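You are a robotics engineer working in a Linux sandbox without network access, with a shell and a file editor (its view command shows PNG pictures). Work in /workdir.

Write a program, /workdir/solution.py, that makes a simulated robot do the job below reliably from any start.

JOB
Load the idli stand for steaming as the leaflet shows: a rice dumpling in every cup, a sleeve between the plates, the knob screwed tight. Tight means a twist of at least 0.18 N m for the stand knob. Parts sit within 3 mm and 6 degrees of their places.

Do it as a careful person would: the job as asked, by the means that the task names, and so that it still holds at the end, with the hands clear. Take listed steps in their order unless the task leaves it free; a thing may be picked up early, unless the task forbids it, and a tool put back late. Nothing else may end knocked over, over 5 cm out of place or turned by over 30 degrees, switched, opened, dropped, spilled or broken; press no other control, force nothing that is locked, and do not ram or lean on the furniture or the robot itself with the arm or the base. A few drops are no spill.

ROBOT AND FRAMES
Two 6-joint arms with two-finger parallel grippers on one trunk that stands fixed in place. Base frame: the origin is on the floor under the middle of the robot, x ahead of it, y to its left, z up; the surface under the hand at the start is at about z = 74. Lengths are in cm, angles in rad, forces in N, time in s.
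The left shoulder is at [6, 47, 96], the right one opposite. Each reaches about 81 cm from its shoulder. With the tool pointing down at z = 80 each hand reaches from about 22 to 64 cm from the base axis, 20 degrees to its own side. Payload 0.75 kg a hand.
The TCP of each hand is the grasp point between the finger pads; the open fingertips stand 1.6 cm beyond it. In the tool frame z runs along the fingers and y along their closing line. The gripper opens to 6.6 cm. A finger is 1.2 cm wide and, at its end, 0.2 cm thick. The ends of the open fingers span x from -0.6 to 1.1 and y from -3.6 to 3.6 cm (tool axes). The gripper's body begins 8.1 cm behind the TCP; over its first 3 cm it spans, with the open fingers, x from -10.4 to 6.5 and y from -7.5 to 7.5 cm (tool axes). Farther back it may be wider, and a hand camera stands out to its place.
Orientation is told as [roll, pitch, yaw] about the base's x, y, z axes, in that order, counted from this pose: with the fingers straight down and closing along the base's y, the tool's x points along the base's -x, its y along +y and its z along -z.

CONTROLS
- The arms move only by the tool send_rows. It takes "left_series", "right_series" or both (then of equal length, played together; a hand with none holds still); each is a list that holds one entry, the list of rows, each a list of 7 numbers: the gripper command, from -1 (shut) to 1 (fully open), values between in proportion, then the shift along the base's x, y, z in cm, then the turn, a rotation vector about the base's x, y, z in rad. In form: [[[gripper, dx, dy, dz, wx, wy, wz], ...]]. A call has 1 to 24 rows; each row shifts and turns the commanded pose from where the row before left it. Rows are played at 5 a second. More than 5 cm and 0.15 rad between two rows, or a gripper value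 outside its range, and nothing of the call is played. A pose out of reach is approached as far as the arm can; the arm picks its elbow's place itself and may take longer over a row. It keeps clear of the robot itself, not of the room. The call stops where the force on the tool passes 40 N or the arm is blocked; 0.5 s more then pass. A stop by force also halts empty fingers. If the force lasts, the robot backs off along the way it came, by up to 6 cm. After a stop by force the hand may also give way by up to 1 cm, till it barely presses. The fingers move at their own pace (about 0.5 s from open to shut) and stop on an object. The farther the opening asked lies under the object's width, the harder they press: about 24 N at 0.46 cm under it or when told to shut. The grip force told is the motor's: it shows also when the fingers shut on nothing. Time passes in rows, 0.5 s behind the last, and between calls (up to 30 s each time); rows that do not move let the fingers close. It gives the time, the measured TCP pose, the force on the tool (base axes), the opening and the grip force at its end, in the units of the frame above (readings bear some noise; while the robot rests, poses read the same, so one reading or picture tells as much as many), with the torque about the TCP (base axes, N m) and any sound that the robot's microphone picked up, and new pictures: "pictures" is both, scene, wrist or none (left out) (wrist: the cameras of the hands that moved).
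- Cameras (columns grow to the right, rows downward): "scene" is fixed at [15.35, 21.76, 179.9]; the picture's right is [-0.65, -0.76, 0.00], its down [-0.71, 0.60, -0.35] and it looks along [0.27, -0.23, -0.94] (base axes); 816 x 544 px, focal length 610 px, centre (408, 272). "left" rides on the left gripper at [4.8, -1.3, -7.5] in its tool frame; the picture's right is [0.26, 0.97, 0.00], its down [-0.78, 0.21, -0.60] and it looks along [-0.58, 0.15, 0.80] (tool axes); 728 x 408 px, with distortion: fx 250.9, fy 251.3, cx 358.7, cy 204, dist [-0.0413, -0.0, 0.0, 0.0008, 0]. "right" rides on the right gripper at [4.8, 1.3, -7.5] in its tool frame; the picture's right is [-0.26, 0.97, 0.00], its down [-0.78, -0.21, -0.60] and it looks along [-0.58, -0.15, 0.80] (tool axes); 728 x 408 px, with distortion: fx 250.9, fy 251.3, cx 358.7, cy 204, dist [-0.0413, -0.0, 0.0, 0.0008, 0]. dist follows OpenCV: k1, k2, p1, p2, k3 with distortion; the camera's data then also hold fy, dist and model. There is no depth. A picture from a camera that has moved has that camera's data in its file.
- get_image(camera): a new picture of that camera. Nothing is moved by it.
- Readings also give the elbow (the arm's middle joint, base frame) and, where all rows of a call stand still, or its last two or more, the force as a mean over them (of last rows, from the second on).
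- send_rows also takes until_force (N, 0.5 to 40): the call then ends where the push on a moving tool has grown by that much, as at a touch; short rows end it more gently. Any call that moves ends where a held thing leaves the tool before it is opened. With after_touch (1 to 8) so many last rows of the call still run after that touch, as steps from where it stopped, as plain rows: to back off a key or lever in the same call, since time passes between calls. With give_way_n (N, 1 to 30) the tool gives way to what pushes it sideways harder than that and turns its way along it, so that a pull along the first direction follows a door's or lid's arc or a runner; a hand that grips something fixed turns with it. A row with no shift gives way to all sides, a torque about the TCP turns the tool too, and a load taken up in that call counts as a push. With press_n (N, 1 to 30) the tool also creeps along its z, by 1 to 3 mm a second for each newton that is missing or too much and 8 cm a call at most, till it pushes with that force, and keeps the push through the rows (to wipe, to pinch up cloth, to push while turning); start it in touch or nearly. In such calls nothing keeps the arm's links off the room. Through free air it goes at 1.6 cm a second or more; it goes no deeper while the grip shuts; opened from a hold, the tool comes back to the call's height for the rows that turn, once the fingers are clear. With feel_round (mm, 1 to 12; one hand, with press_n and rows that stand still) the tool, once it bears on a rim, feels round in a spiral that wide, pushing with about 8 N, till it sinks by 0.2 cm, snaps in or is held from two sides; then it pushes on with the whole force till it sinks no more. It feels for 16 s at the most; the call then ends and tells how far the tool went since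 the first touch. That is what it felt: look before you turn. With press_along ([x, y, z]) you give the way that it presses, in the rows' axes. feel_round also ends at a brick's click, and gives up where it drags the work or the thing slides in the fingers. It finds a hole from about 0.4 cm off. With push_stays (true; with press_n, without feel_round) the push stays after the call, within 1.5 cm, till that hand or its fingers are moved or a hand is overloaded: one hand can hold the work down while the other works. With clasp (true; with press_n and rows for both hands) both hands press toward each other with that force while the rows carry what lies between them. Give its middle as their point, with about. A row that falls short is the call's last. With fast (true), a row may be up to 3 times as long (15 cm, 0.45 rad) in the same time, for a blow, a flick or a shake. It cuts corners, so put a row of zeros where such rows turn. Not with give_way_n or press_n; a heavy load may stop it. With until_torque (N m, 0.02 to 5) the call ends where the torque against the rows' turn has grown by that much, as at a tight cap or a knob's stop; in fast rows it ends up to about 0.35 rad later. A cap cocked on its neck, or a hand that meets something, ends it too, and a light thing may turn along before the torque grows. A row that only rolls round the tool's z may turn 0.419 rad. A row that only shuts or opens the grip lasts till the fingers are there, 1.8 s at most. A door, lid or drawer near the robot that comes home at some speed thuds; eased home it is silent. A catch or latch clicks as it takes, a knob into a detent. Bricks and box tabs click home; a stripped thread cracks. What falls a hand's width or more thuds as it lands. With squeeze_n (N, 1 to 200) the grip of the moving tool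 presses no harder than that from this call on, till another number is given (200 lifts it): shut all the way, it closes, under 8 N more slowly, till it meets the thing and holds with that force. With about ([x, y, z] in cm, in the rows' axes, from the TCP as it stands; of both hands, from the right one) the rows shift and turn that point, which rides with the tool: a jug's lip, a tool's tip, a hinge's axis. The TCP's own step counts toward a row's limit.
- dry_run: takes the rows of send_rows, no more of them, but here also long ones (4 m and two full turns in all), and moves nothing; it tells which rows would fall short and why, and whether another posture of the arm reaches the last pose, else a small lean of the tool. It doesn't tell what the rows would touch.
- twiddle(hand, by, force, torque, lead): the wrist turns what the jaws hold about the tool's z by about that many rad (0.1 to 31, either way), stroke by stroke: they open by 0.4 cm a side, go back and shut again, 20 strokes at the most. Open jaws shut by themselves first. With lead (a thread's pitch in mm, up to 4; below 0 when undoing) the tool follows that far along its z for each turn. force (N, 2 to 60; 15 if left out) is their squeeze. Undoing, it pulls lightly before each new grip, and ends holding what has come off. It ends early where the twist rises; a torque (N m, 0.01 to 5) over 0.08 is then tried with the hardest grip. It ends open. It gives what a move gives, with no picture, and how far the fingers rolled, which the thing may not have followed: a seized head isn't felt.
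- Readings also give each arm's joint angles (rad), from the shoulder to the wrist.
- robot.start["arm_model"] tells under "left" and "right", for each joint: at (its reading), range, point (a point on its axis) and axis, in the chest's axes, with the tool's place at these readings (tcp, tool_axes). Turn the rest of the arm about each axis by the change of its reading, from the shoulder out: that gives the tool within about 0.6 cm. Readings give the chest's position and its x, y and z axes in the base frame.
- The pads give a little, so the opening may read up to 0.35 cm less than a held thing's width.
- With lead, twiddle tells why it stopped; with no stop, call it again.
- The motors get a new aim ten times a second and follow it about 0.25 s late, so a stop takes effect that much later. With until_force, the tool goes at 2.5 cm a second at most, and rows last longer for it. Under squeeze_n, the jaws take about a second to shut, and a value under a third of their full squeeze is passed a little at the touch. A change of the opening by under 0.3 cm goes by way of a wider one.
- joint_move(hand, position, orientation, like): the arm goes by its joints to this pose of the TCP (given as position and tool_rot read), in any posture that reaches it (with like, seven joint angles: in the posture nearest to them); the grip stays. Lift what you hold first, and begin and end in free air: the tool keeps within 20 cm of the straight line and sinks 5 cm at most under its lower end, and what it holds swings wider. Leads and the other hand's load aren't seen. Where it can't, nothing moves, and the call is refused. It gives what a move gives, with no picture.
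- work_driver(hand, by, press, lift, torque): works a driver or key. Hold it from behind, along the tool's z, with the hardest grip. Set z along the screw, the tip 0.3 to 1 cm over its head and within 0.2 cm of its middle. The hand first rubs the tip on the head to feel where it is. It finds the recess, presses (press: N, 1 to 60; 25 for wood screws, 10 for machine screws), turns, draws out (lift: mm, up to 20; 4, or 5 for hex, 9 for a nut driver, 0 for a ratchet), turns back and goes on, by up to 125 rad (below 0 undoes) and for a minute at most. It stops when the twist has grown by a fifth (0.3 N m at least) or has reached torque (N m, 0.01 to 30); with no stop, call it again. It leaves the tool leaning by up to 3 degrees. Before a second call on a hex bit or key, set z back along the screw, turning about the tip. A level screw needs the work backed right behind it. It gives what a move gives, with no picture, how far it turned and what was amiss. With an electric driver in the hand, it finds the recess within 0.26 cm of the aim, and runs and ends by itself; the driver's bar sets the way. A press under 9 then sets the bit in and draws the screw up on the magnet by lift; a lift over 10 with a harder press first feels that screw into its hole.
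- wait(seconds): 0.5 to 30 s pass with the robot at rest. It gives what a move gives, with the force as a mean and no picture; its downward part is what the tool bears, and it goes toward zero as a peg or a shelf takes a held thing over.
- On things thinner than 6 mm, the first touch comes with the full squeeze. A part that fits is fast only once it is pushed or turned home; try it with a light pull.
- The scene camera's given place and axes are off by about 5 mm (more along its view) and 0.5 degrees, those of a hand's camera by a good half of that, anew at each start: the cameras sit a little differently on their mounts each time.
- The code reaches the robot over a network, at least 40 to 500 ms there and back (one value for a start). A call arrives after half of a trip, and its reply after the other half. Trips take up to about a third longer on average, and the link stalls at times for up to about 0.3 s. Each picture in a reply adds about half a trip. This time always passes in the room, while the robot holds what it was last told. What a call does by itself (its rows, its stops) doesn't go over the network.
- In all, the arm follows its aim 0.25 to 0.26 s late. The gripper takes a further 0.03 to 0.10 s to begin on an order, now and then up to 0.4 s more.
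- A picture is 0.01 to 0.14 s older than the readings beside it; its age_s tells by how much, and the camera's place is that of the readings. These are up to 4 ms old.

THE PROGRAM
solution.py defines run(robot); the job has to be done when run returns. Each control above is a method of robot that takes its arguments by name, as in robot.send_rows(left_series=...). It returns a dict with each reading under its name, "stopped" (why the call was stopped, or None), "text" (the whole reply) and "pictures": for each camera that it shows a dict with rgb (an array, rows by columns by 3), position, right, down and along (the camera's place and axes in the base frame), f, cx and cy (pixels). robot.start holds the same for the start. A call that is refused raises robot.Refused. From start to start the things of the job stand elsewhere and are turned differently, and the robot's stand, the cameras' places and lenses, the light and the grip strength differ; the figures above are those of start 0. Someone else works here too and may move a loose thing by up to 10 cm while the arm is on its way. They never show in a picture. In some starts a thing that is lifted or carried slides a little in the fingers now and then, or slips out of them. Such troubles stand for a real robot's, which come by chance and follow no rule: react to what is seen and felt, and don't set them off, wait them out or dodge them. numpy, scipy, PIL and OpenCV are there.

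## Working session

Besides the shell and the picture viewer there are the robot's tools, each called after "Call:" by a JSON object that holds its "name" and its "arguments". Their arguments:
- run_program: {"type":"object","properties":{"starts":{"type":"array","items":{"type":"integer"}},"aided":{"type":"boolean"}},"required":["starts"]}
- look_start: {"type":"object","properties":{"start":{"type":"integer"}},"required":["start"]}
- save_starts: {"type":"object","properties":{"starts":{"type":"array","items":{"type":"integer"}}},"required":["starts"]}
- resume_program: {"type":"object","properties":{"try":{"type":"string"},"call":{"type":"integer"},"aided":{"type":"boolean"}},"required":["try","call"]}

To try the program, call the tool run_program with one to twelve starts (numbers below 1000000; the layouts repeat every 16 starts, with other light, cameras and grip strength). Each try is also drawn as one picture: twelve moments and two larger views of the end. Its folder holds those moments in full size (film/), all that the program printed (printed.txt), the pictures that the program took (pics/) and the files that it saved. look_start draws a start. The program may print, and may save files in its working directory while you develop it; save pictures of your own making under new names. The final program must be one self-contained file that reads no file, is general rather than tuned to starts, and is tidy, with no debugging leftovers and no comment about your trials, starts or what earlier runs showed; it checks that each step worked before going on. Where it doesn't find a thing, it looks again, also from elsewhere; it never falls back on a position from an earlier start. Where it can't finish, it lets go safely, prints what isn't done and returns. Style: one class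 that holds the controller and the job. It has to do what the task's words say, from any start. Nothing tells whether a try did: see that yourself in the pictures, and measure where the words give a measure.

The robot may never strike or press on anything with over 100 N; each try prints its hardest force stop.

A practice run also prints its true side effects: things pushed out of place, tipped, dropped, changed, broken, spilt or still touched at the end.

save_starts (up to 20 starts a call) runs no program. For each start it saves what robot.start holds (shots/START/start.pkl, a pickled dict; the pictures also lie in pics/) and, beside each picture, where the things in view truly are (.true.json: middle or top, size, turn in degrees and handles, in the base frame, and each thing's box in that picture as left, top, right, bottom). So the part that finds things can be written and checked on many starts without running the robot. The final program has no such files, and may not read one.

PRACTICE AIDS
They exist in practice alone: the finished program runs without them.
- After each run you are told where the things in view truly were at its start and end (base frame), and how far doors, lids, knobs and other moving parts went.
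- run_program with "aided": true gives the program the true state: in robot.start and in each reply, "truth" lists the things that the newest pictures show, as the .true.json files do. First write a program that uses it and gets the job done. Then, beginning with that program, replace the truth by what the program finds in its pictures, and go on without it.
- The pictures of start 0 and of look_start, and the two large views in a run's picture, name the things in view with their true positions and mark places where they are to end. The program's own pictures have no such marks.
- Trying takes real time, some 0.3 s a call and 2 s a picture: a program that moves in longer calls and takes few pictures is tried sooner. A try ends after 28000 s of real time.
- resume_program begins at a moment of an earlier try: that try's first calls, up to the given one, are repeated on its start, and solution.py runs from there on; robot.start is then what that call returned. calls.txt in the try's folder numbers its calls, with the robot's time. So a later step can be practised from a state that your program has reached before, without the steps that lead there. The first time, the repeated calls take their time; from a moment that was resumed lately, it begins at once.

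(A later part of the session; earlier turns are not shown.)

View /workdir/dev/a.png

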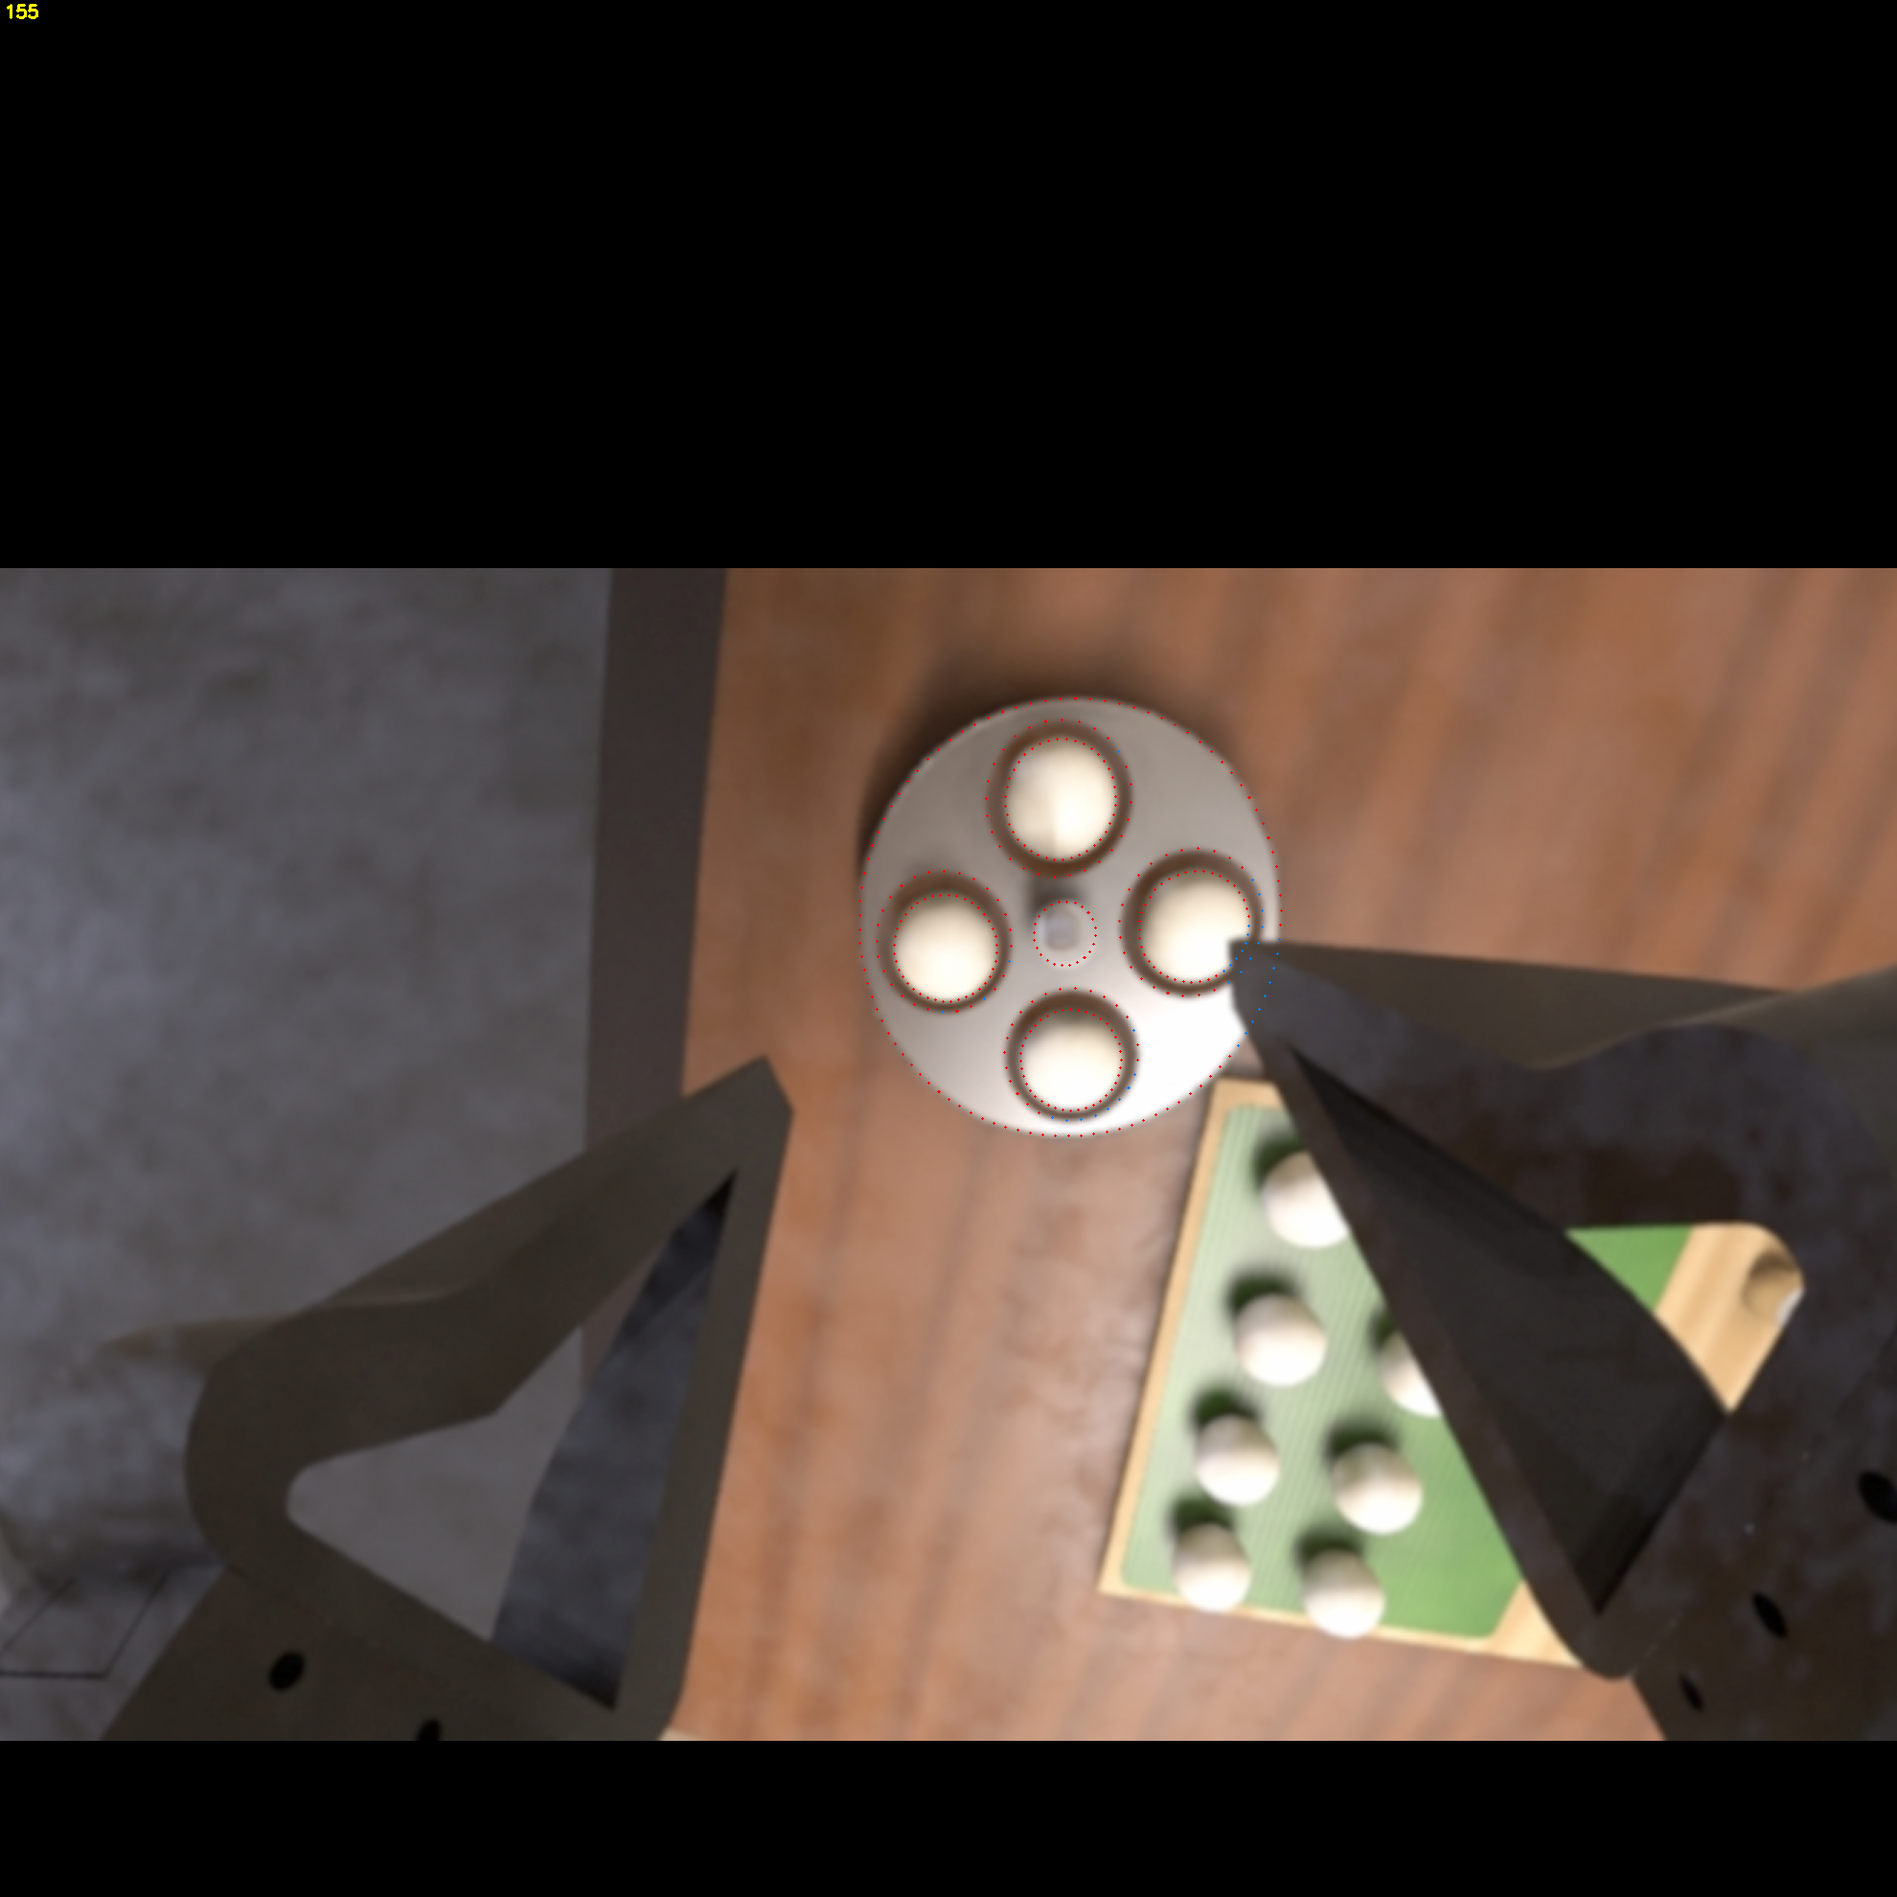

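```bash
cd /workdir; ls; ls dev | head -100; wc -l src/*.py; grep -n "def gauge_cups" -A75 src/*.py
```

```text
dev
mk.sh
pics
runs
shots
solution.py
src
src_v1
src_v10
src_v2
src_v3
src_v4
src_v5
src_v6
src_v7
src_v8
src_v9
start0
E.pkl
a.png
an1.py
an10.py
an11.py
an12.py
an13.py
an2.py
an3.py
an4.py
an5.py
an6.py
an7.py
an7b.py
an8.py
an9.py
b.png
b1.png
b2.png
b3.png
base.py
cen.py
cen2.py
cen3.py
cen4.py
cen5.py
core.py
cup.pkl
cup.py
dbg.py
dr.py
dr2.py
dr2.txt
du.py
e1.py
e10.py
e11.py
e12.py
e13.py
e14.py
e15.py
e2.py
e3.py
e4.py
e5.py
e6.py
e7.py
e8.py
e9.py
ed.py
edit1.py
edit10.py
edit2.py
edit3.py
edit4.py
edit5.py
edit6.py
edit7.py
edit8.py
edit9.py
err.pkl
g1.py
g10.py
g11.py
g12.py
g13.py
g14.py
g15.py
g2.py
g3.py
g4.py
g5.py
g6.py
g7.py
g8.py
g9.py
hint.py
hint2.py
kc.py
kin.py
kn.py
kn2.py
kn3.py
leaf.png
lg.sh
lint.py
lo.py
m0.png
m1.png
m2.png
m3.png
mock.py
p1.py
pl1.py
pl2.py
plot.py
prof.pkl
r1.py
r2.py
r3.py
  373 src/a_base.py
  274 src/b_find.py
  237 src/c_arm.py
  238 src/d_ctl.py
  764 src/e_job.py
    4 src/z_run.py
 1890 total
src/e_job.py:365:    def gauge_cups(self):
src/e_job.py-366-        """Measures from straight above how each dumpling on the upper plate lies in its cup."""
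src/e_job.py-367-        arm, plate = self.right, self.on_stand(PLATE)[-1]
src/e_job.py-368-        eye = np.r_[plate.place[:2], max(self.rod_top()[2] + 14, plate.place[2] + 21.5)]
src/e_job.py-369-        attitudes = [attitude(bearing(eye - arm.shoulder) + deg(turn), deg(-20)) for turn in (-125, 125)]
src/e_job.py-370-        waiting = [t for t in self.upper_load() if t.part is DUMPLING]
src/e_job.py-371-        self.grip(arm, OPEN)
src/e_job.py-372-        for view in self.pictures(arm, [(eye - R @ arm.lens_place, R) for R in attitudes]):
src/e_job.py-373-            found = self.locate_plate(view, 1.5)
src/e_job.py-374-            for dumpling in waiting if found else []:
src/e_job.py-375-                cup = self.cup_at(dumpling.place)
src/e_job.py-376-                shown = min(cups_of(found), key=lambda other: apart(other, cup))
src/e_job.py-377-                seen = dumpling_in(view, shown)
src/e_job.py-378-                if seen and seen.seen > 0.7:
src/e_job.py-379-                    dumpling.place = cup + (seen.place - shown) * [1, 1, 0]
src/e_job.py-380-                    waiting = without(waiting, [dumpling])
src/e_job.py-381-            if not waiting:
src/e_job.py-382-                return
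src/e_job.py-383-
src/e_job.py-384-    def review(self, *expected):
src/e_job.py-385-        """Looks at the stand, from more sides if need be, and notes what is on its upper plate."""
src/e_job.py-386-        self.park(self.left)
src/e_job.py-387-        self.stack += expected
src/e_job.py-388-        seen, doubtful = [], None
src/e_job.py-389-        for view in self.views(self.right, self.seat() - 1.5 * UP, 32, 18, (-35, 35, 0)):
src/e_job.py-390-            if self.awaits_plate():
src/e_job.py-391-                found = locate(view, PLATE, self.seat(), 2.0, 0.6)
src/e_job.py-392-                if found and abs(found.place[2] - self.seat()[2]) < 1:
src/e_job.py-393-                    self.stack.append(make_thing(PLATE, self.seat(), found.axes))
src/e_job.py-394-            if not self.stack:
src/e_job.py-395-                found = locate(view, STAND, self.stand.place, 2.0, 0.6)
src/e_job.py-396-                if found:
src/e_job.py-397-                    return self.shift_stand(found.place)
src/e_job.py-398-                continue
src/e_job.py-399-            found, plate = self.locate_plate(view, 2.0), self.on_stand(PLATE)[-1]
src/e_job.py-400-            if found is None:
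src/e_job.py-401-                self.trace_stand(view)
src/e_job.py-402-                continue
src/e_job.py-403-            self.update_stand(found)
src/e_job.py-404-            places = [(DUMPLING, cup) for cup in self.cups()]
src/e_job.py-405-            if self.settled == len(self.on_stand(PLATE)):
src/e_job.py-406-                places.append((SLEEVE if self.settled < PLATE.count else KNOB, plate.place + HUB_TOP * UP))
src/e_job.py-407-            for part, place in places:
src/e_job.py-408-                thing = all(apart(place, t.place) > 2.5 for t in seen) and self.sits(view, part, place,
src/e_job.py-409-                                                                                     found.place[2] - plate.place[2])
src/e_job.py-410-                if thing:
src/e_job.py-411-                    self.unstack([t for t in self.upper_load() if apart(t.place, place) < 2.5])
src/e_job.py-412-                    self.stack.append(thing)
src/e_job.py-413-                    seen.append(thing)
src/e_job.py-414-            doubtful = without(self.upper_load(), seen)
src/e_job.py-415-            if not doubtful:
src/e_job.py-416-                return None if self.empty_cups() or self.awaits_plate() else self.gauge_cups()
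src/e_job.py-417-        if doubtful is None:
src/e_job.py-418-            if not self.stack:
src/e_job.py-419-                self.forget(self.stand)
src/e_job.py-420-            raise RuntimeError("the stand is not where it was")
src/e_job.py-421-        self.unstack(doubtful)
src/e_job.py-422-        raise RuntimeError(f"a {doubtful[0].part.name} is not seen in its place")
src/e_job.py-423-
src/e_job.py-424-    # ------------------------------------------------------------ putting parts on the rod
src/e_job.py-425-
src/e_job.py-426-    def watch_plate(self, arm):
src/e_job.py-427-        """The level shift that brings the held plate over the rod, as the other hand sees it from two sides."""
src/e_job.py-428-        top, held, sides, offsets = self.rod_top(), in_hand(arm), [], []
src/e_job.py-429-        for view in self.views(self.other(arm), top - 0.5 * UP, 56, 14, (-35, 35, 0, -50, 50)):
src/e_job.py-430-            found = locate(view, PLATE, held.place, 0.9, 0.5, 0.01, held.axes, lenient=True)
src/e_job.py-431-            rod = found and locate_rod(hide(view, hulls_of(found)), self.stand.place, self.seat()[2] - TABLE)
src/e_job.py-432-            if rod:
src/e_job.py-433-                sides.append(heading(bearing(top - view.position) + TAU / 4)[:2])
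src/e_job.py-434-                offsets.append(sides[-1] @ (rod.place - found.place)[:2])
src/e_job.py-435-                if len(sides) > 1 and np.linalg.svd(sides)[1][1] > 0.5:
src/e_job.py-436-                    return np.r_[np.linalg.lstsq(np.array(sides), offsets, rcond=None)[0], 0]
src/e_job.py-437-        raise RuntimeError("the rod's end is not to be seen from two sides")
src/e_job.py-438-
src/e_job.py-439-    def hover(self, arm, R, back=0.0):
src/e_job.py-440-        """Brings the held part above the rod, or so much short of it."""
```

```bash
cd /workdir; cat dev/g15.py; cat dev/cen5.py; cat dev/cen.py
```

```text
from show import *
from multiprocessing import Pool
def one(run):
    L=open('/workdir/runs/'+run+'/log.txt').read().split('\n'); V,F=load(run); out=[]
    for l in L:
        if not l.startswith('   gauged'): continue
        n=int(l.split()[1][1:]); d=[g for g in eval(l[l.index('['):]) if g[1] is not None]
        P=[f for f in F if f[0]==n and f[1]=='plate' and f[3]]
        if len(d)<2 or not P: continue
        e=np.mean([np.subtract(g[1],g[0]) for g in d],0); p=max(P,key=lambda f:f[3][2]); v=view_of(V,n,p[4]); place,axes=p[3][:2]
        G=[u2.refine(v,PLATE,p[2],place+r*heading(j*TAU/6)+z*UP,[1.5,1.5,.5,.01,.01,.1],axes) for j in range(6) for r in (.17,) for z in (0,)]
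        g=max(G,key=lambda g:g.quality)
        def cups(eye): return join(*[(lambda r:(r[0]+c,r[1]))(ring(CUP_RADIUS,DECK,40)) for c in cup_places()])
        c=u2.fit(v,cups,place,axes,[.5,.5,.3,.005,.005,.05],(3,2,2))
        w=u2.fit(v,plate_outline,place,axes,[.5,.5,.3,.002,.002,.05],(3,2,2))
        out.append((run[9:],n,round(place[2]),e,p[3][2],(g.place-place)[:2]*(g.quality>p[3][2]),g.quality,(c.place-place)[:2],c.quality,(w.place-place)[:2]))
    return out
if __name__=='__main__':
    runs=[r.split('/')[-2] for r in sorted(glob.glob('/workdir/runs/03[17]*/fits.pkl'))]
    with Pool(2) as P: R=sum(P.map(one,runs),[])
    E=np.array([r[3] for r in R]); print(len(R),'mean',E.mean(0),'rms',np.sqrt((E**2).mean(0)))
    for k,name in ((5,'polish'),(7,'cups'),(9,'flat')):
        D=E+np.array([r[k] for r in R]); print(name,D.mean(0),np.sqrt((D**2).mean(0)))
    for r in sorted(R,key=lambda r:-norm(r[3]))[:14]: print(*r[:4],'q %.2f'%r[4],r[5],'%.2f'%r[6],r[7],'%.2f'%r[8])
import glob,re,numpy as np
G=[];C=[]
for run in sorted(glob.glob('runs/%s_*'%__import__('sys').argv[1])):
    prev=None; step=None
    for l in open(run+'/log.txt'):
        if l.startswith('=='): step=l.split()[-1]
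        if l.startswith('   gauged'):
            d=eval(l[l.index('['):])
            for g in d:
                if g[1] is not None: G.append((*g[0],*g[1],step=='centre_dumpling'))
            if step=='centre_dumpling' and prev:
                k=[i for i,g in enumerate(prev) if np.hypot(*g[0])>.195]
                m=[g[0] for g in d if all(np.hypot(*np.subtract(g[0],p[0]))>.06 for p in prev)]
                if k and len(m)==1: C.append((*prev[k[0]][0],*m[0]))
            prev=d
G=np.array(G); e=G[:,2:4]-G[:,:2]; print(len(G),'err mean',e.mean(0),'sd',e.std(0))
m=np.hypot(*G[:,:2].T); t=np.hypot(*G[:,2:4].T)
for a,b in ((0,.1),(.1,.15),(.15,.17),(.17,.2),(.2,.25),(.25,1)):
    s=(m>=a)&(m<b); print(a,b,s.sum(),'true mean %.2f max %.2f'%(t[s].mean(),t[s].max()),(t[s]>.27).sum())
print('slope',(G[:,2:4]*G[:,:2]).sum()/(G[:,:2]**2).sum())
C=np.array(C); print(len(C),'after centre: rms',np.sqrt((C[:,2:]**2).sum(1).mean()),'mean',C[:,2:].mean(0),'slope',(C[:,:2]*C[:,2:]).sum()/(C[:,:2]**2).sum()); print(np.sort(np.hypot(*C[:,2:].T)).round(2))
import sys,glob,re,numpy as np,math
def offs(T):
    P=[t for t in T if t[0]=='plate']; out={}
    for d in T:
        if d[0]!='dumpl': continue
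        p=[p for p in P if abs(d[3]-p[3]-.3)<.6]
        if not p: continue
        p=p[0]; rel=np.array(d[1:3])-p[1:3]
        cs=[4.5*np.array([math.cos(a),math.sin(a)]) for a in np.radians(p[4]-45+90*np.arange(4))]
        k=int(np.argmin([np.linalg.norm(rel-c) for c in cs])); e=rel-cs[k]; u=cs[k]/4.5
        out[(round(p[3]),k)]=(e,e@u,e@[-u[1],u[0]],d[5],round(math.degrees(math.atan2(u[1],u[0]))))
    return out
for run in sorted(glob.glob('runs/%s_*'%sys.argv[1])):
    first={}; last={}
    for l in open(run+'/log.txt'):
        if l.startswith('T ['):
            o=offs(eval(l[2:]))
            for k,v in o.items(): first.setdefault(k,v); last[k]=v
    print(run[5:],' '.join('%d/%d:%+.2f,%+.2f%s'%(k[0],v[4],v[1],v[2],'' if np.linalg.norm(last[k][0])<.27 else '(%.2f!)'%np.linalg.norm(last[k][0])) for k,v in sorted(first.items())), 'tilt',max([v[3] for v in last.values()]+[0]))
```

```bash
cd /workdir; cat src/a_base.py | sed -n 1,373p
```

```text
"""Loads the idli stand as its leaflet shows: three plates, each filled with four dumplings,
the middle one staggered, a sleeve between each two, and the knob screwed tight on top.

Lengths are in cm and angles in rad. A part's place is the middle of its foot.
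"""
import itertools
import math
from types import SimpleNamespace as Record

import cv2
import numpy as np
from scipy.ndimage import gaussian_filter1d, map_coordinates
from scipy.optimize import least_squares

deg = math.radians
TAU = 2 * math.pi
EYE, UP = np.eye(3), np.array([0.0, 0.0, 1.0])
DOWN, MIRROR = np.diag([-1.0, 1.0, -1.0]), np.diag([1.0, -1.0, 1.0])

# The table and the parts.
TABLE, BOARD = 74.0, 74.9
BASE_RADIUS, COLLAR_TOP, ROD_RADIUS, ROD_TOP = 6.2, 1.8, 0.4, 16.3
PLATE_RADIUS, BEAD, DECK, HUB_RADIUS, HUB_TOP, CUP_RADIUS, CUP_CIRCLE = 7.66, 0.2, 1.41, 1.09, 3.2, 2.53, 4.5
DUMPLING_RADIUS, DUMPLING_HALF, DUMPLING_MIDDLE, CUP_FLOOR = 1.88, 1.79, 1.58, 0.25
SLEEVE_RADIUS, SLEEVE_TOP = 1.1, 1.8
KNOB_RADIUS, KNOB_STEM, KNOB_NECK, KNOB_TOP = 1.55, 1.0, 1.75, 3.0
THREAD, THREAD_RADIUS, PITCH = 1.3, 0.35, 0.125

# A dumpling's profile (radius, height over its middle) from the rim of its flat foot up,
# and the tilts in degrees at which it can come to rest.
DUMPLING_PROFILE = np.array([(0.92, -1.7), (1.58, -1.04), (1.83, -0.51), (1.91, 0), (1.84, 0.46),
                             (1.66, 0.87), (1.36, 1.25), (0.97, 1.54), (0.42, 1.75)])
DUMPLING_TILTS = (0, 45, 64, 82, 99, 113, 128, 143, 159, 180)

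# The arms: link lengths, joint friction as a dead band, and sag under their own weight.
UPPER_ARM, FOREARM, HAND, ELBOW_BEND = math.hypot(30, 6), 30.0, 20.0, math.atan2(6, 30)
DEAD_BAND = np.array([2.3, 19.0, 8.5, 2.3, 3.3, 3.5]) * 1e-3
SAG = np.array([[0, 14, 0, 0, 0, 0], [0, 14, 6, 0, 0, 0], [0, 7, -4, 10, 15, 0]]).T * 1e-3
YIELD = np.array([0, 0.5, 0.5, 1.0, 1.0, 0]) * 1e-4
OPEN, HOVER, DROP, STROKE = 6.6, 4.5, 0.5, 2.7

# The wrist's torque (N m, its friction included) at which the knob begins to bear, and is tight.
SNUG, TIGHT = 0.12, 0.3

# After so many seconds with nothing more on the stand, the job is given up.
PATIENCE = 1000

# The stand is loaded where both arms reach it well.
SITE = np.array([31.0, -2.0, TABLE])

# The table and the robot's platform, as wide posts (x, y, radius, top, rounding).
FURNITURE = [(0, 0, 200, TABLE, 0), (-1e4, 0, 1e4 + 19.5, 82.5, 1.1)]


# ---------------------------------------------------------------- geometry

def vec(*values):
    return np.array(values, float)


def norm(v):
    return float(np.linalg.norm(v))


def wrap(angle, period=TAU):
    return (angle + period / 2) % period - period / 2


def rot(vector):
    return cv2.Rodrigues(np.array(vector, float))[0]


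def rotvec(R):
    axis = vec(R[2, 1] - R[1, 2], R[0, 2] - R[2, 0], R[1, 0] - R[0, 1]) / 2
    sine = norm(axis)
    return axis if sine < 1e-9 else axis * math.atan2(sine, (np.trace(R) - 1) / 2) / sine


def ry(angle):
    c, s = math.cos(angle), math.sin(angle)
    return np.array([[c, 0, s], [0, 1, 0], [-s, 0, c]])


def rz(angle):
    c, s = math.cos(angle), math.sin(angle)
    return np.array([[c, -s, 0], [s, c, 0], [0, 0, 1]])


def bearing(v):
    return math.atan2(v[1], v[0])


def heading(angle):
    return vec(math.cos(angle), math.sin(angle), 0)


def apart(a, b):
    """The level distance between two places."""
    return math.hypot(a[0] - b[0], a[1] - b[1])


def attitude(yaw, tilt):
    """Tool axes with the fingers raised by tilt from straight down, toward the bearing yaw."""
    return rz(yaw) @ ry(-tilt) @ DOWN


# ---------------------------------------------------------------- kinematics

def links(q):
    """The frames of turret, upper arm, forearm and tool of a right arm."""
    turret = rz(q[0])
    fore = turret @ ry(q[1] + q[2])
    return turret, turret @ ry(q[1] + ELBOW_BEND), fore, fore @ rz(q[3]) @ ry(q[4]) @ rz(q[5])


def forward(arm, q):
    _, upper, fore, tool = links(q)
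    p = UPPER_ARM * upper[:, 2] + FOREARM * fore[:, 2] + HAND * tool[:, 2]
    return arm.shoulder + arm.side @ p, arm.side @ tool @ arm.side


def inverse(arm, p, R):
    """The joint angles for a tool pose, elbow up; None where it is out of reach."""
    R = arm.side @ R @ arm.side
    wrist = arm.side @ (p - arm.shoulder) - HAND * R[:, 2]
    cosine = (wrist @ wrist - UPPER_ARM ** 2 - FOREARM ** 2) / (2 * UPPER_ARM * FOREARM)
    if abs(cosine) > 1:
        return None
    elbow = math.acos(cosine)
    lift = (math.atan2(math.hypot(wrist[0], wrist[1]), wrist[2])
            - math.atan2(FOREARM * math.sin(elbow), UPPER_ARM + FOREARM * cosine))
    W = (rz(bearing(wrist)) @ ry(lift + elbow)).T @ R
    return vec(bearing(wrist), lift - ELBOW_BEND, elbow + ELBOW_BEND, math.atan2(W[1, 2], W[0, 2]),
               math.acos(np.clip(W[2, 2], -1, 1)), math.atan2(W[2, 1], -W[2, 0]))


def levers(q):
    """For each joint, the torque arm of a unit weight at the end of each unit link."""
    turret, upper, fore, tool = links(q)
    axes = np.array([UP, turret[:, 1], turret[:, 1], fore[:, 2], fore @ rz(q[3])[:, 1], tool[:, 2]])
    table = np.zeros((6, 3))
    for column, (link, joints) in enumerate(((upper[:, 2], 2), (fore[:, 2], 3), (tool[:, 2], 6))):
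        table[:joints, column] = axes[:joints, 0] * link[1] - axes[:joints, 1] * link[0]
    return table


# ---------------------------------------------------------------- outlines of the parts
# An outline takes the camera's place in the part's frame; it gives edge points and tangents.

def ring(radius, z, count, at=(0, 0), middle=0.0, span=TAU):
    a = middle + span * ((np.arange(count) + 0.5) / count - 0.5)
    return (np.c_[at[0] + radius * np.cos(a), at[1] + radius * np.sin(a), np.full(count, z)],
            np.c_[-np.sin(a), np.cos(a), np.zeros(count)])


def spread(radius, eye):
    """Half the angle over which an upright cylinder's side is seen."""
    return math.acos(min(1.0, radius / max(math.hypot(eye[0], eye[1]), 1e-6)))


def flanks(radius, low, high, count, eye):
    z = np.linspace(low, high, count)[:, None] * UP
    return (np.vstack([radius * heading(bearing(eye) + s * spread(radius, eye)) + z for s in (1, -1)]),
            np.tile(UP, (2 * count, 1)))


def cylinder(radius, low, high, eye, whole_face=False):
    """A cylinder's silhouette, with all of the edge of the end that faces the camera if asked."""
    near = 2 * spread(radius, eye)
    pieces = [flanks(radius, low + 0.2, high - 0.2, int(3.5 * (high - low)) * (near > 0), eye)]
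    for z, facing in ((low, eye[2] < low), (high, eye[2] > high)):
        middle, span = (bearing(-eye), TAU - near * (not whole_face)) if facing else (bearing(eye), near)
        pieces.append(ring(radius, z, int(4.7 * radius * span), middle=middle, span=span))
    return join(*pieces)


def clear_of(outline, radius, low, high, eye):
    """The part of an outline whose lines of sight miss a cylinder."""
    sights = outline[0] - eye
    sights /= np.linalg.norm(sights, axis=1, keepdims=True)
    line = outline[0] + np.linspace(-4, 4, 60)[:, None, None] * sights
    inside = (np.hypot(line[..., 0], line[..., 1]) < radius) & (line[..., 2] > low) & (line[..., 2] < high)
    return tuple(array[~inside.any(0)] for array in outline)


def join(*pieces):
    return np.vstack([p[0] for p in pieces]), np.vstack([p[1] for p in pieces])


def cup_places():
    return [CUP_CIRCLE * heading(k * TAU / 4) for k in range(4)]


def rim_outline(eye):
    """The outer edge of a plate's rolled rim."""
    points, tangents = ring(PLATE_RADIUS - BEAD, DECK - 0.04, 96)
    out = np.cross(tangents, points - eye)
    out *= np.sign((out * points)[:, :2].sum(1, keepdims=True)) / np.linalg.norm(out, axis=1, keepdims=True)
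    return points + BEAD * out, tangents


def plate_outline(eye):
    inner_rim = [ring(PLATE_RADIUS - BEAD + 0.02, DECK, 64)] if norm(eye) < 16 else []
    return join(rim_outline(eye), *inner_rim, ring(HUB_RADIUS - 0.04, HUB_TOP, 24),
                *[ring(CUP_RADIUS, DECK, 28, cup) for cup in cup_places()])


def dumpling_outline(eye):
    size = vec(DUMPLING_RADIUS, DUMPLING_RADIUS, DUMPLING_HALF)
    e = (eye - DUMPLING_MIDDLE * UP) / size
    far = max(norm(e), 1.01)
    e = e / norm(e)
    u = np.cross(e, vec(0.31, 0.53, 0.11))
    u /= norm(u)
    v = np.cross(e, u)
    t = np.arange(40)[:, None] * TAU / 40
    edge = e / far + math.sqrt(1 - far ** -2) * (u * np.cos(t) + v * np.sin(t))
    return edge * size + DUMPLING_MIDDLE * UP, (v * np.cos(t) - u * np.sin(t)) * size


def sleeve_outline(eye):
    return cylinder(SLEEVE_RADIUS, 0, SLEEVE_TOP, eye, whole_face=True)


def knob_outline(eye):
    head, stem = (KNOB_RADIUS, KNOB_NECK, KNOB_TOP, eye), (KNOB_STEM, 0, KNOB_NECK, eye)
    return join(clear_of(cylinder(*head), *stem), clear_of(cylinder(*stem), *head))


def stand_outline(eye):
    return join(ring(BASE_RADIUS, 0.4, 72), flanks(ROD_RADIUS, COLLAR_TOP + 0.5, ROD_TOP - 0.3, 20, eye))


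def finger_outline(eye):
    """The inner, end and outer edges of both open fingers, in the tool's frame."""
    corners = np.array([(-1.785, 0.45, -3.0), (-0.145, 0, 1.505), (0.85, 0.03, 1.595), (1.425, 1.535, -1.5)])
    fingers = [(corners + [0, OPEN / 2, 0]) * [1, s, 1] for s in (1, -1)]
    return join(*[(np.linspace(a, b, count + 2)[1:-1], np.tile((b - a) / norm(b - a), (count, 1)))
                  for finger in fingers for a, b, count in zip(finger, finger[1:], (14, 6, 12))])


# ---------------------------------------------------------------- pictures

def camera_axes(picture):
    u, _, vt = np.linalg.svd(np.array([picture["right"], picture["down"], picture["along"]], float))
    return u @ vt


def make_view(picture, position, axes):
    """A picture with its camera (axes as rows), prepared for finding edges."""
    lab = cv2.cvtColor(picture["rgb"].astype(np.float32) / 255, cv2.COLOR_RGB2Lab)
    return Record(position=position, axes=axes, tensors={},
                  focal=vec(picture["f"], picture.get("fy", picture["f"])),
                  centre=vec(picture["cx"], picture["cy"]) - 0.5,
                  lens=np.array(picture.get("dist", np.zeros(5)), float),
                  lab=cv2.GaussianBlur(lab * np.float32([1, 1.6, 1.6]), (0, 0), 0.6),
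                  hidden=np.zeros(lab.shape[:2], np.uint8))


def project(view, points):
    local = (points - view.position) @ view.axes.T
    x = local[..., :2] / np.maximum(local[..., 2:], 1e-3)
    r2, k = np.minimum((x * x).sum(-1, keepdims=True), 5.0), view.lens
    bent = x * (1 + r2 * (k[0] + r2 * (k[1] + r2 * k[4])))
    bent += 2 * x * (x[..., :1] * k[3] + x[..., 1:] * k[2]) + r2 * k[[3, 2]]
    return bent * view.focal + view.centre


def hide(view, bodies, margin=3):
    """The view without the pixels that these convex bodies (sets of points) cover."""
    hidden = view.hidden.copy()
    for body in bodies:
        body = body[(body - view.position) @ view.axes[2] > 0.5]
        if len(body) > 2:
            hull = cv2.convexHull(project(view, body).clip(-3000, 3000).round().astype(np.int32))
            cv2.fillConvexPoly(hidden, hull, 1)
            cv2.polylines(hidden, [hull], True, 1, 2 * margin)
    return Record(**{**vars(view), "hidden": hidden})


def visible(view, pixels):
    rows, columns = view.hidden.shape
    u = np.clip(pixels[..., 0], 0, columns - 1).astype(int)
    v = np.clip(pixels[..., 1], 0, rows - 1).astype(int)
    return (u > 1) & (u < columns - 2) & (v > 1) & (v < rows - 2) & (view.hidden[v, u] == 0)


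def sample(image, pixels):
    pixels = pixels.astype(np.float32)
    return cv2.remap(image, pixels[..., 0], pixels[..., 1], cv2.INTER_LINEAR, borderMode=cv2.BORDER_REPLICATE)


def trace(view, outline, place, axes):
    """An outline's points (from the part's place), their pixels, and its normals in the picture."""
    points, tangents = outline(axes.T @ (view.position - place))
    points = points @ axes.T
    pixels = project(view, place + points)
    along = project(view, place + points + 0.01 * tangents @ axes.T) - pixels
    along /= np.linalg.norm(along, axis=1, keepdims=True) + 1e-12
    return points, pixels, along[:, ::-1] * [1, -1]


def edge_score(view, pixels, normals, blur):
    """From 0 to 1: how well each row of pixels lies on edges that run across the normals."""
    if blur not in view.tensors:
        smooth = cv2.GaussianBlur(view.lab, (0, 0), blur)
        gx, gy = (cv2.Sobel(smooth, -1, dx, 1 - dx, scale=blur / 8) for dx in (1, 0))
        view.tensors[blur] = np.dstack([(gx * gx).sum(2), (gx * gy).sum(2), (gy * gy).sum(2)])
    t, (nx, ny) = sample(view.tensors[blur], pixels), normals.T
    across = np.maximum(nx * nx * t[..., 0] + 2 * nx * ny * t[..., 1] + ny * ny * t[..., 2], 0)
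    along = np.maximum(t[..., 0] + t[..., 2] - across, 0)
    strength, seen = np.maximum(np.sqrt(across) - 1.5 * np.sqrt(along), 0), visible(view, pixels)
    return (seen * strength / (strength + 1.5)).sum(-1) / np.maximum(seen.sum(-1), 0.6 * len(normals))


def scan(view, outline, place, axes, reach, height=0.0):
    """Scores a grid of places around a guess; gives the places, their scores and the grid's step."""
    points, _, normals = trace(view, outline, place, axes)
    scale = view.focal[0] / norm(place - view.position)
    step = max(2 / scale, reach / 16)
    level, upright = (np.arange(-round(r / step), round(r / step) + 1) * step for r in (reach, height))
    places = place + np.stack(np.meshgrid(level, level, upright), -1).reshape(-1, 3)
    blur, skip = round(np.clip(1.4 * step * scale, 2, 8)) / 2, max(1, len(points) // 90)
    return places, edge_score(view, project(view, places[:, None] + points[::skip]), normals[::skip], blur), step


def peaks(places, scores, spacing, count):
    found = []
    while len(found) < count and scores.max() > 0:
        best = int(np.argmax(scores))
        found.append(places[best])
        scores = np.where(np.linalg.norm(places - places[best], axis=1) < spacing, 0, scores)
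    return found


def nearest_edges(view, pixels, normals, width):
    """Each pixel's offset along its normal to the best edge within width, and that edge's weight."""
    steps = np.arange(-width - 1, width + 1.01, 0.5)
    line, along = pixels[:, None] + steps[:, None] * normals[:, None], normals[:, None, ::-1] * [-1, 1]
    profile = sum(sample(view.lab, line + k * along) for k in (-1, 0, 1)) / 3
    slope, steps = np.linalg.norm(profile[:, 2:] - profile[:, :-2], axis=2), steps[2:-2]
    is_peak = (slope[:, 1:-1] >= slope[:, :-2]) & (slope[:, 1:-1] >= slope[:, 2:])
    best = np.argmax(np.sqrt(slope[:, 1:-1]) * is_peak * np.exp(-0.5 * (steps / width) ** 2), 1)
    row = np.arange(len(best))
    a, b, c = (slope[row, best + k] for k in range(3))
    offset = steps[best] + 0.25 * np.clip((a - c) / np.minimum(a - 2 * b + c, -1e-6), -1, 1)
    return offset, visible(view, pixels) * is_peak[row, best] * b * b / (b * b + 4)


def fit(view, outline, place, axes, doubt, widths=(5, 3, 2, 2), start=None, slack=0.0):
    """Fits an outline to the picture's edges. doubt: how far off the guess may be, in three
    shifts and three turns. slack: how far the true edges may stray from the outline.
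    The result's quality is the share of the visible outline that lies on edges."""
    slack *= view.focal[0] / norm(place - view.position)
    doubt = np.maximum(np.array(doubt, float), 1e-6)
    change = np.zeros(6) if start is None else np.r_[start - place, 0, 0, 0]
    for width in widths:
        at = place + change[:3]
        points, pixels, normals = trace(view, outline, at, rot(change[3:]) @ axes)
        offset, weight = nearest_edges(view, pixels, normals, width + slack)
        motions = list(EYE) + [np.cross(axis, points) for axis in EYE]
        J = np.stack([((project(view, at + points + 1e-3 * m) - pixels) * normals).sum(1)
                      for m in motions], 1) * 1e3 * doubt
        step = np.zeros(6)
        for _ in range(5):
            w = weight / (1 + ((offset - J @ step) / (0.3 * width + slack)) ** 2) ** 2
            H = J.T @ (J * w[:, None]) + np.eye(6)
            step = np.linalg.solve(H, J.T @ (w * offset) - change / doubt)
        change = change + step * doubt
    seen = visible(view, pixels)
    return Record(place=place + change[:3], axes=rot(change[3:]) @ axes, seen=seen.mean(),
                  quality=(weight * (np.abs(offset - J @ step) < 0.9 + slack)).sum() / max(seen.sum(), 0.3 * len(seen)),
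                  cov=np.linalg.inv(H) * np.outer(doubt, doubt))
```

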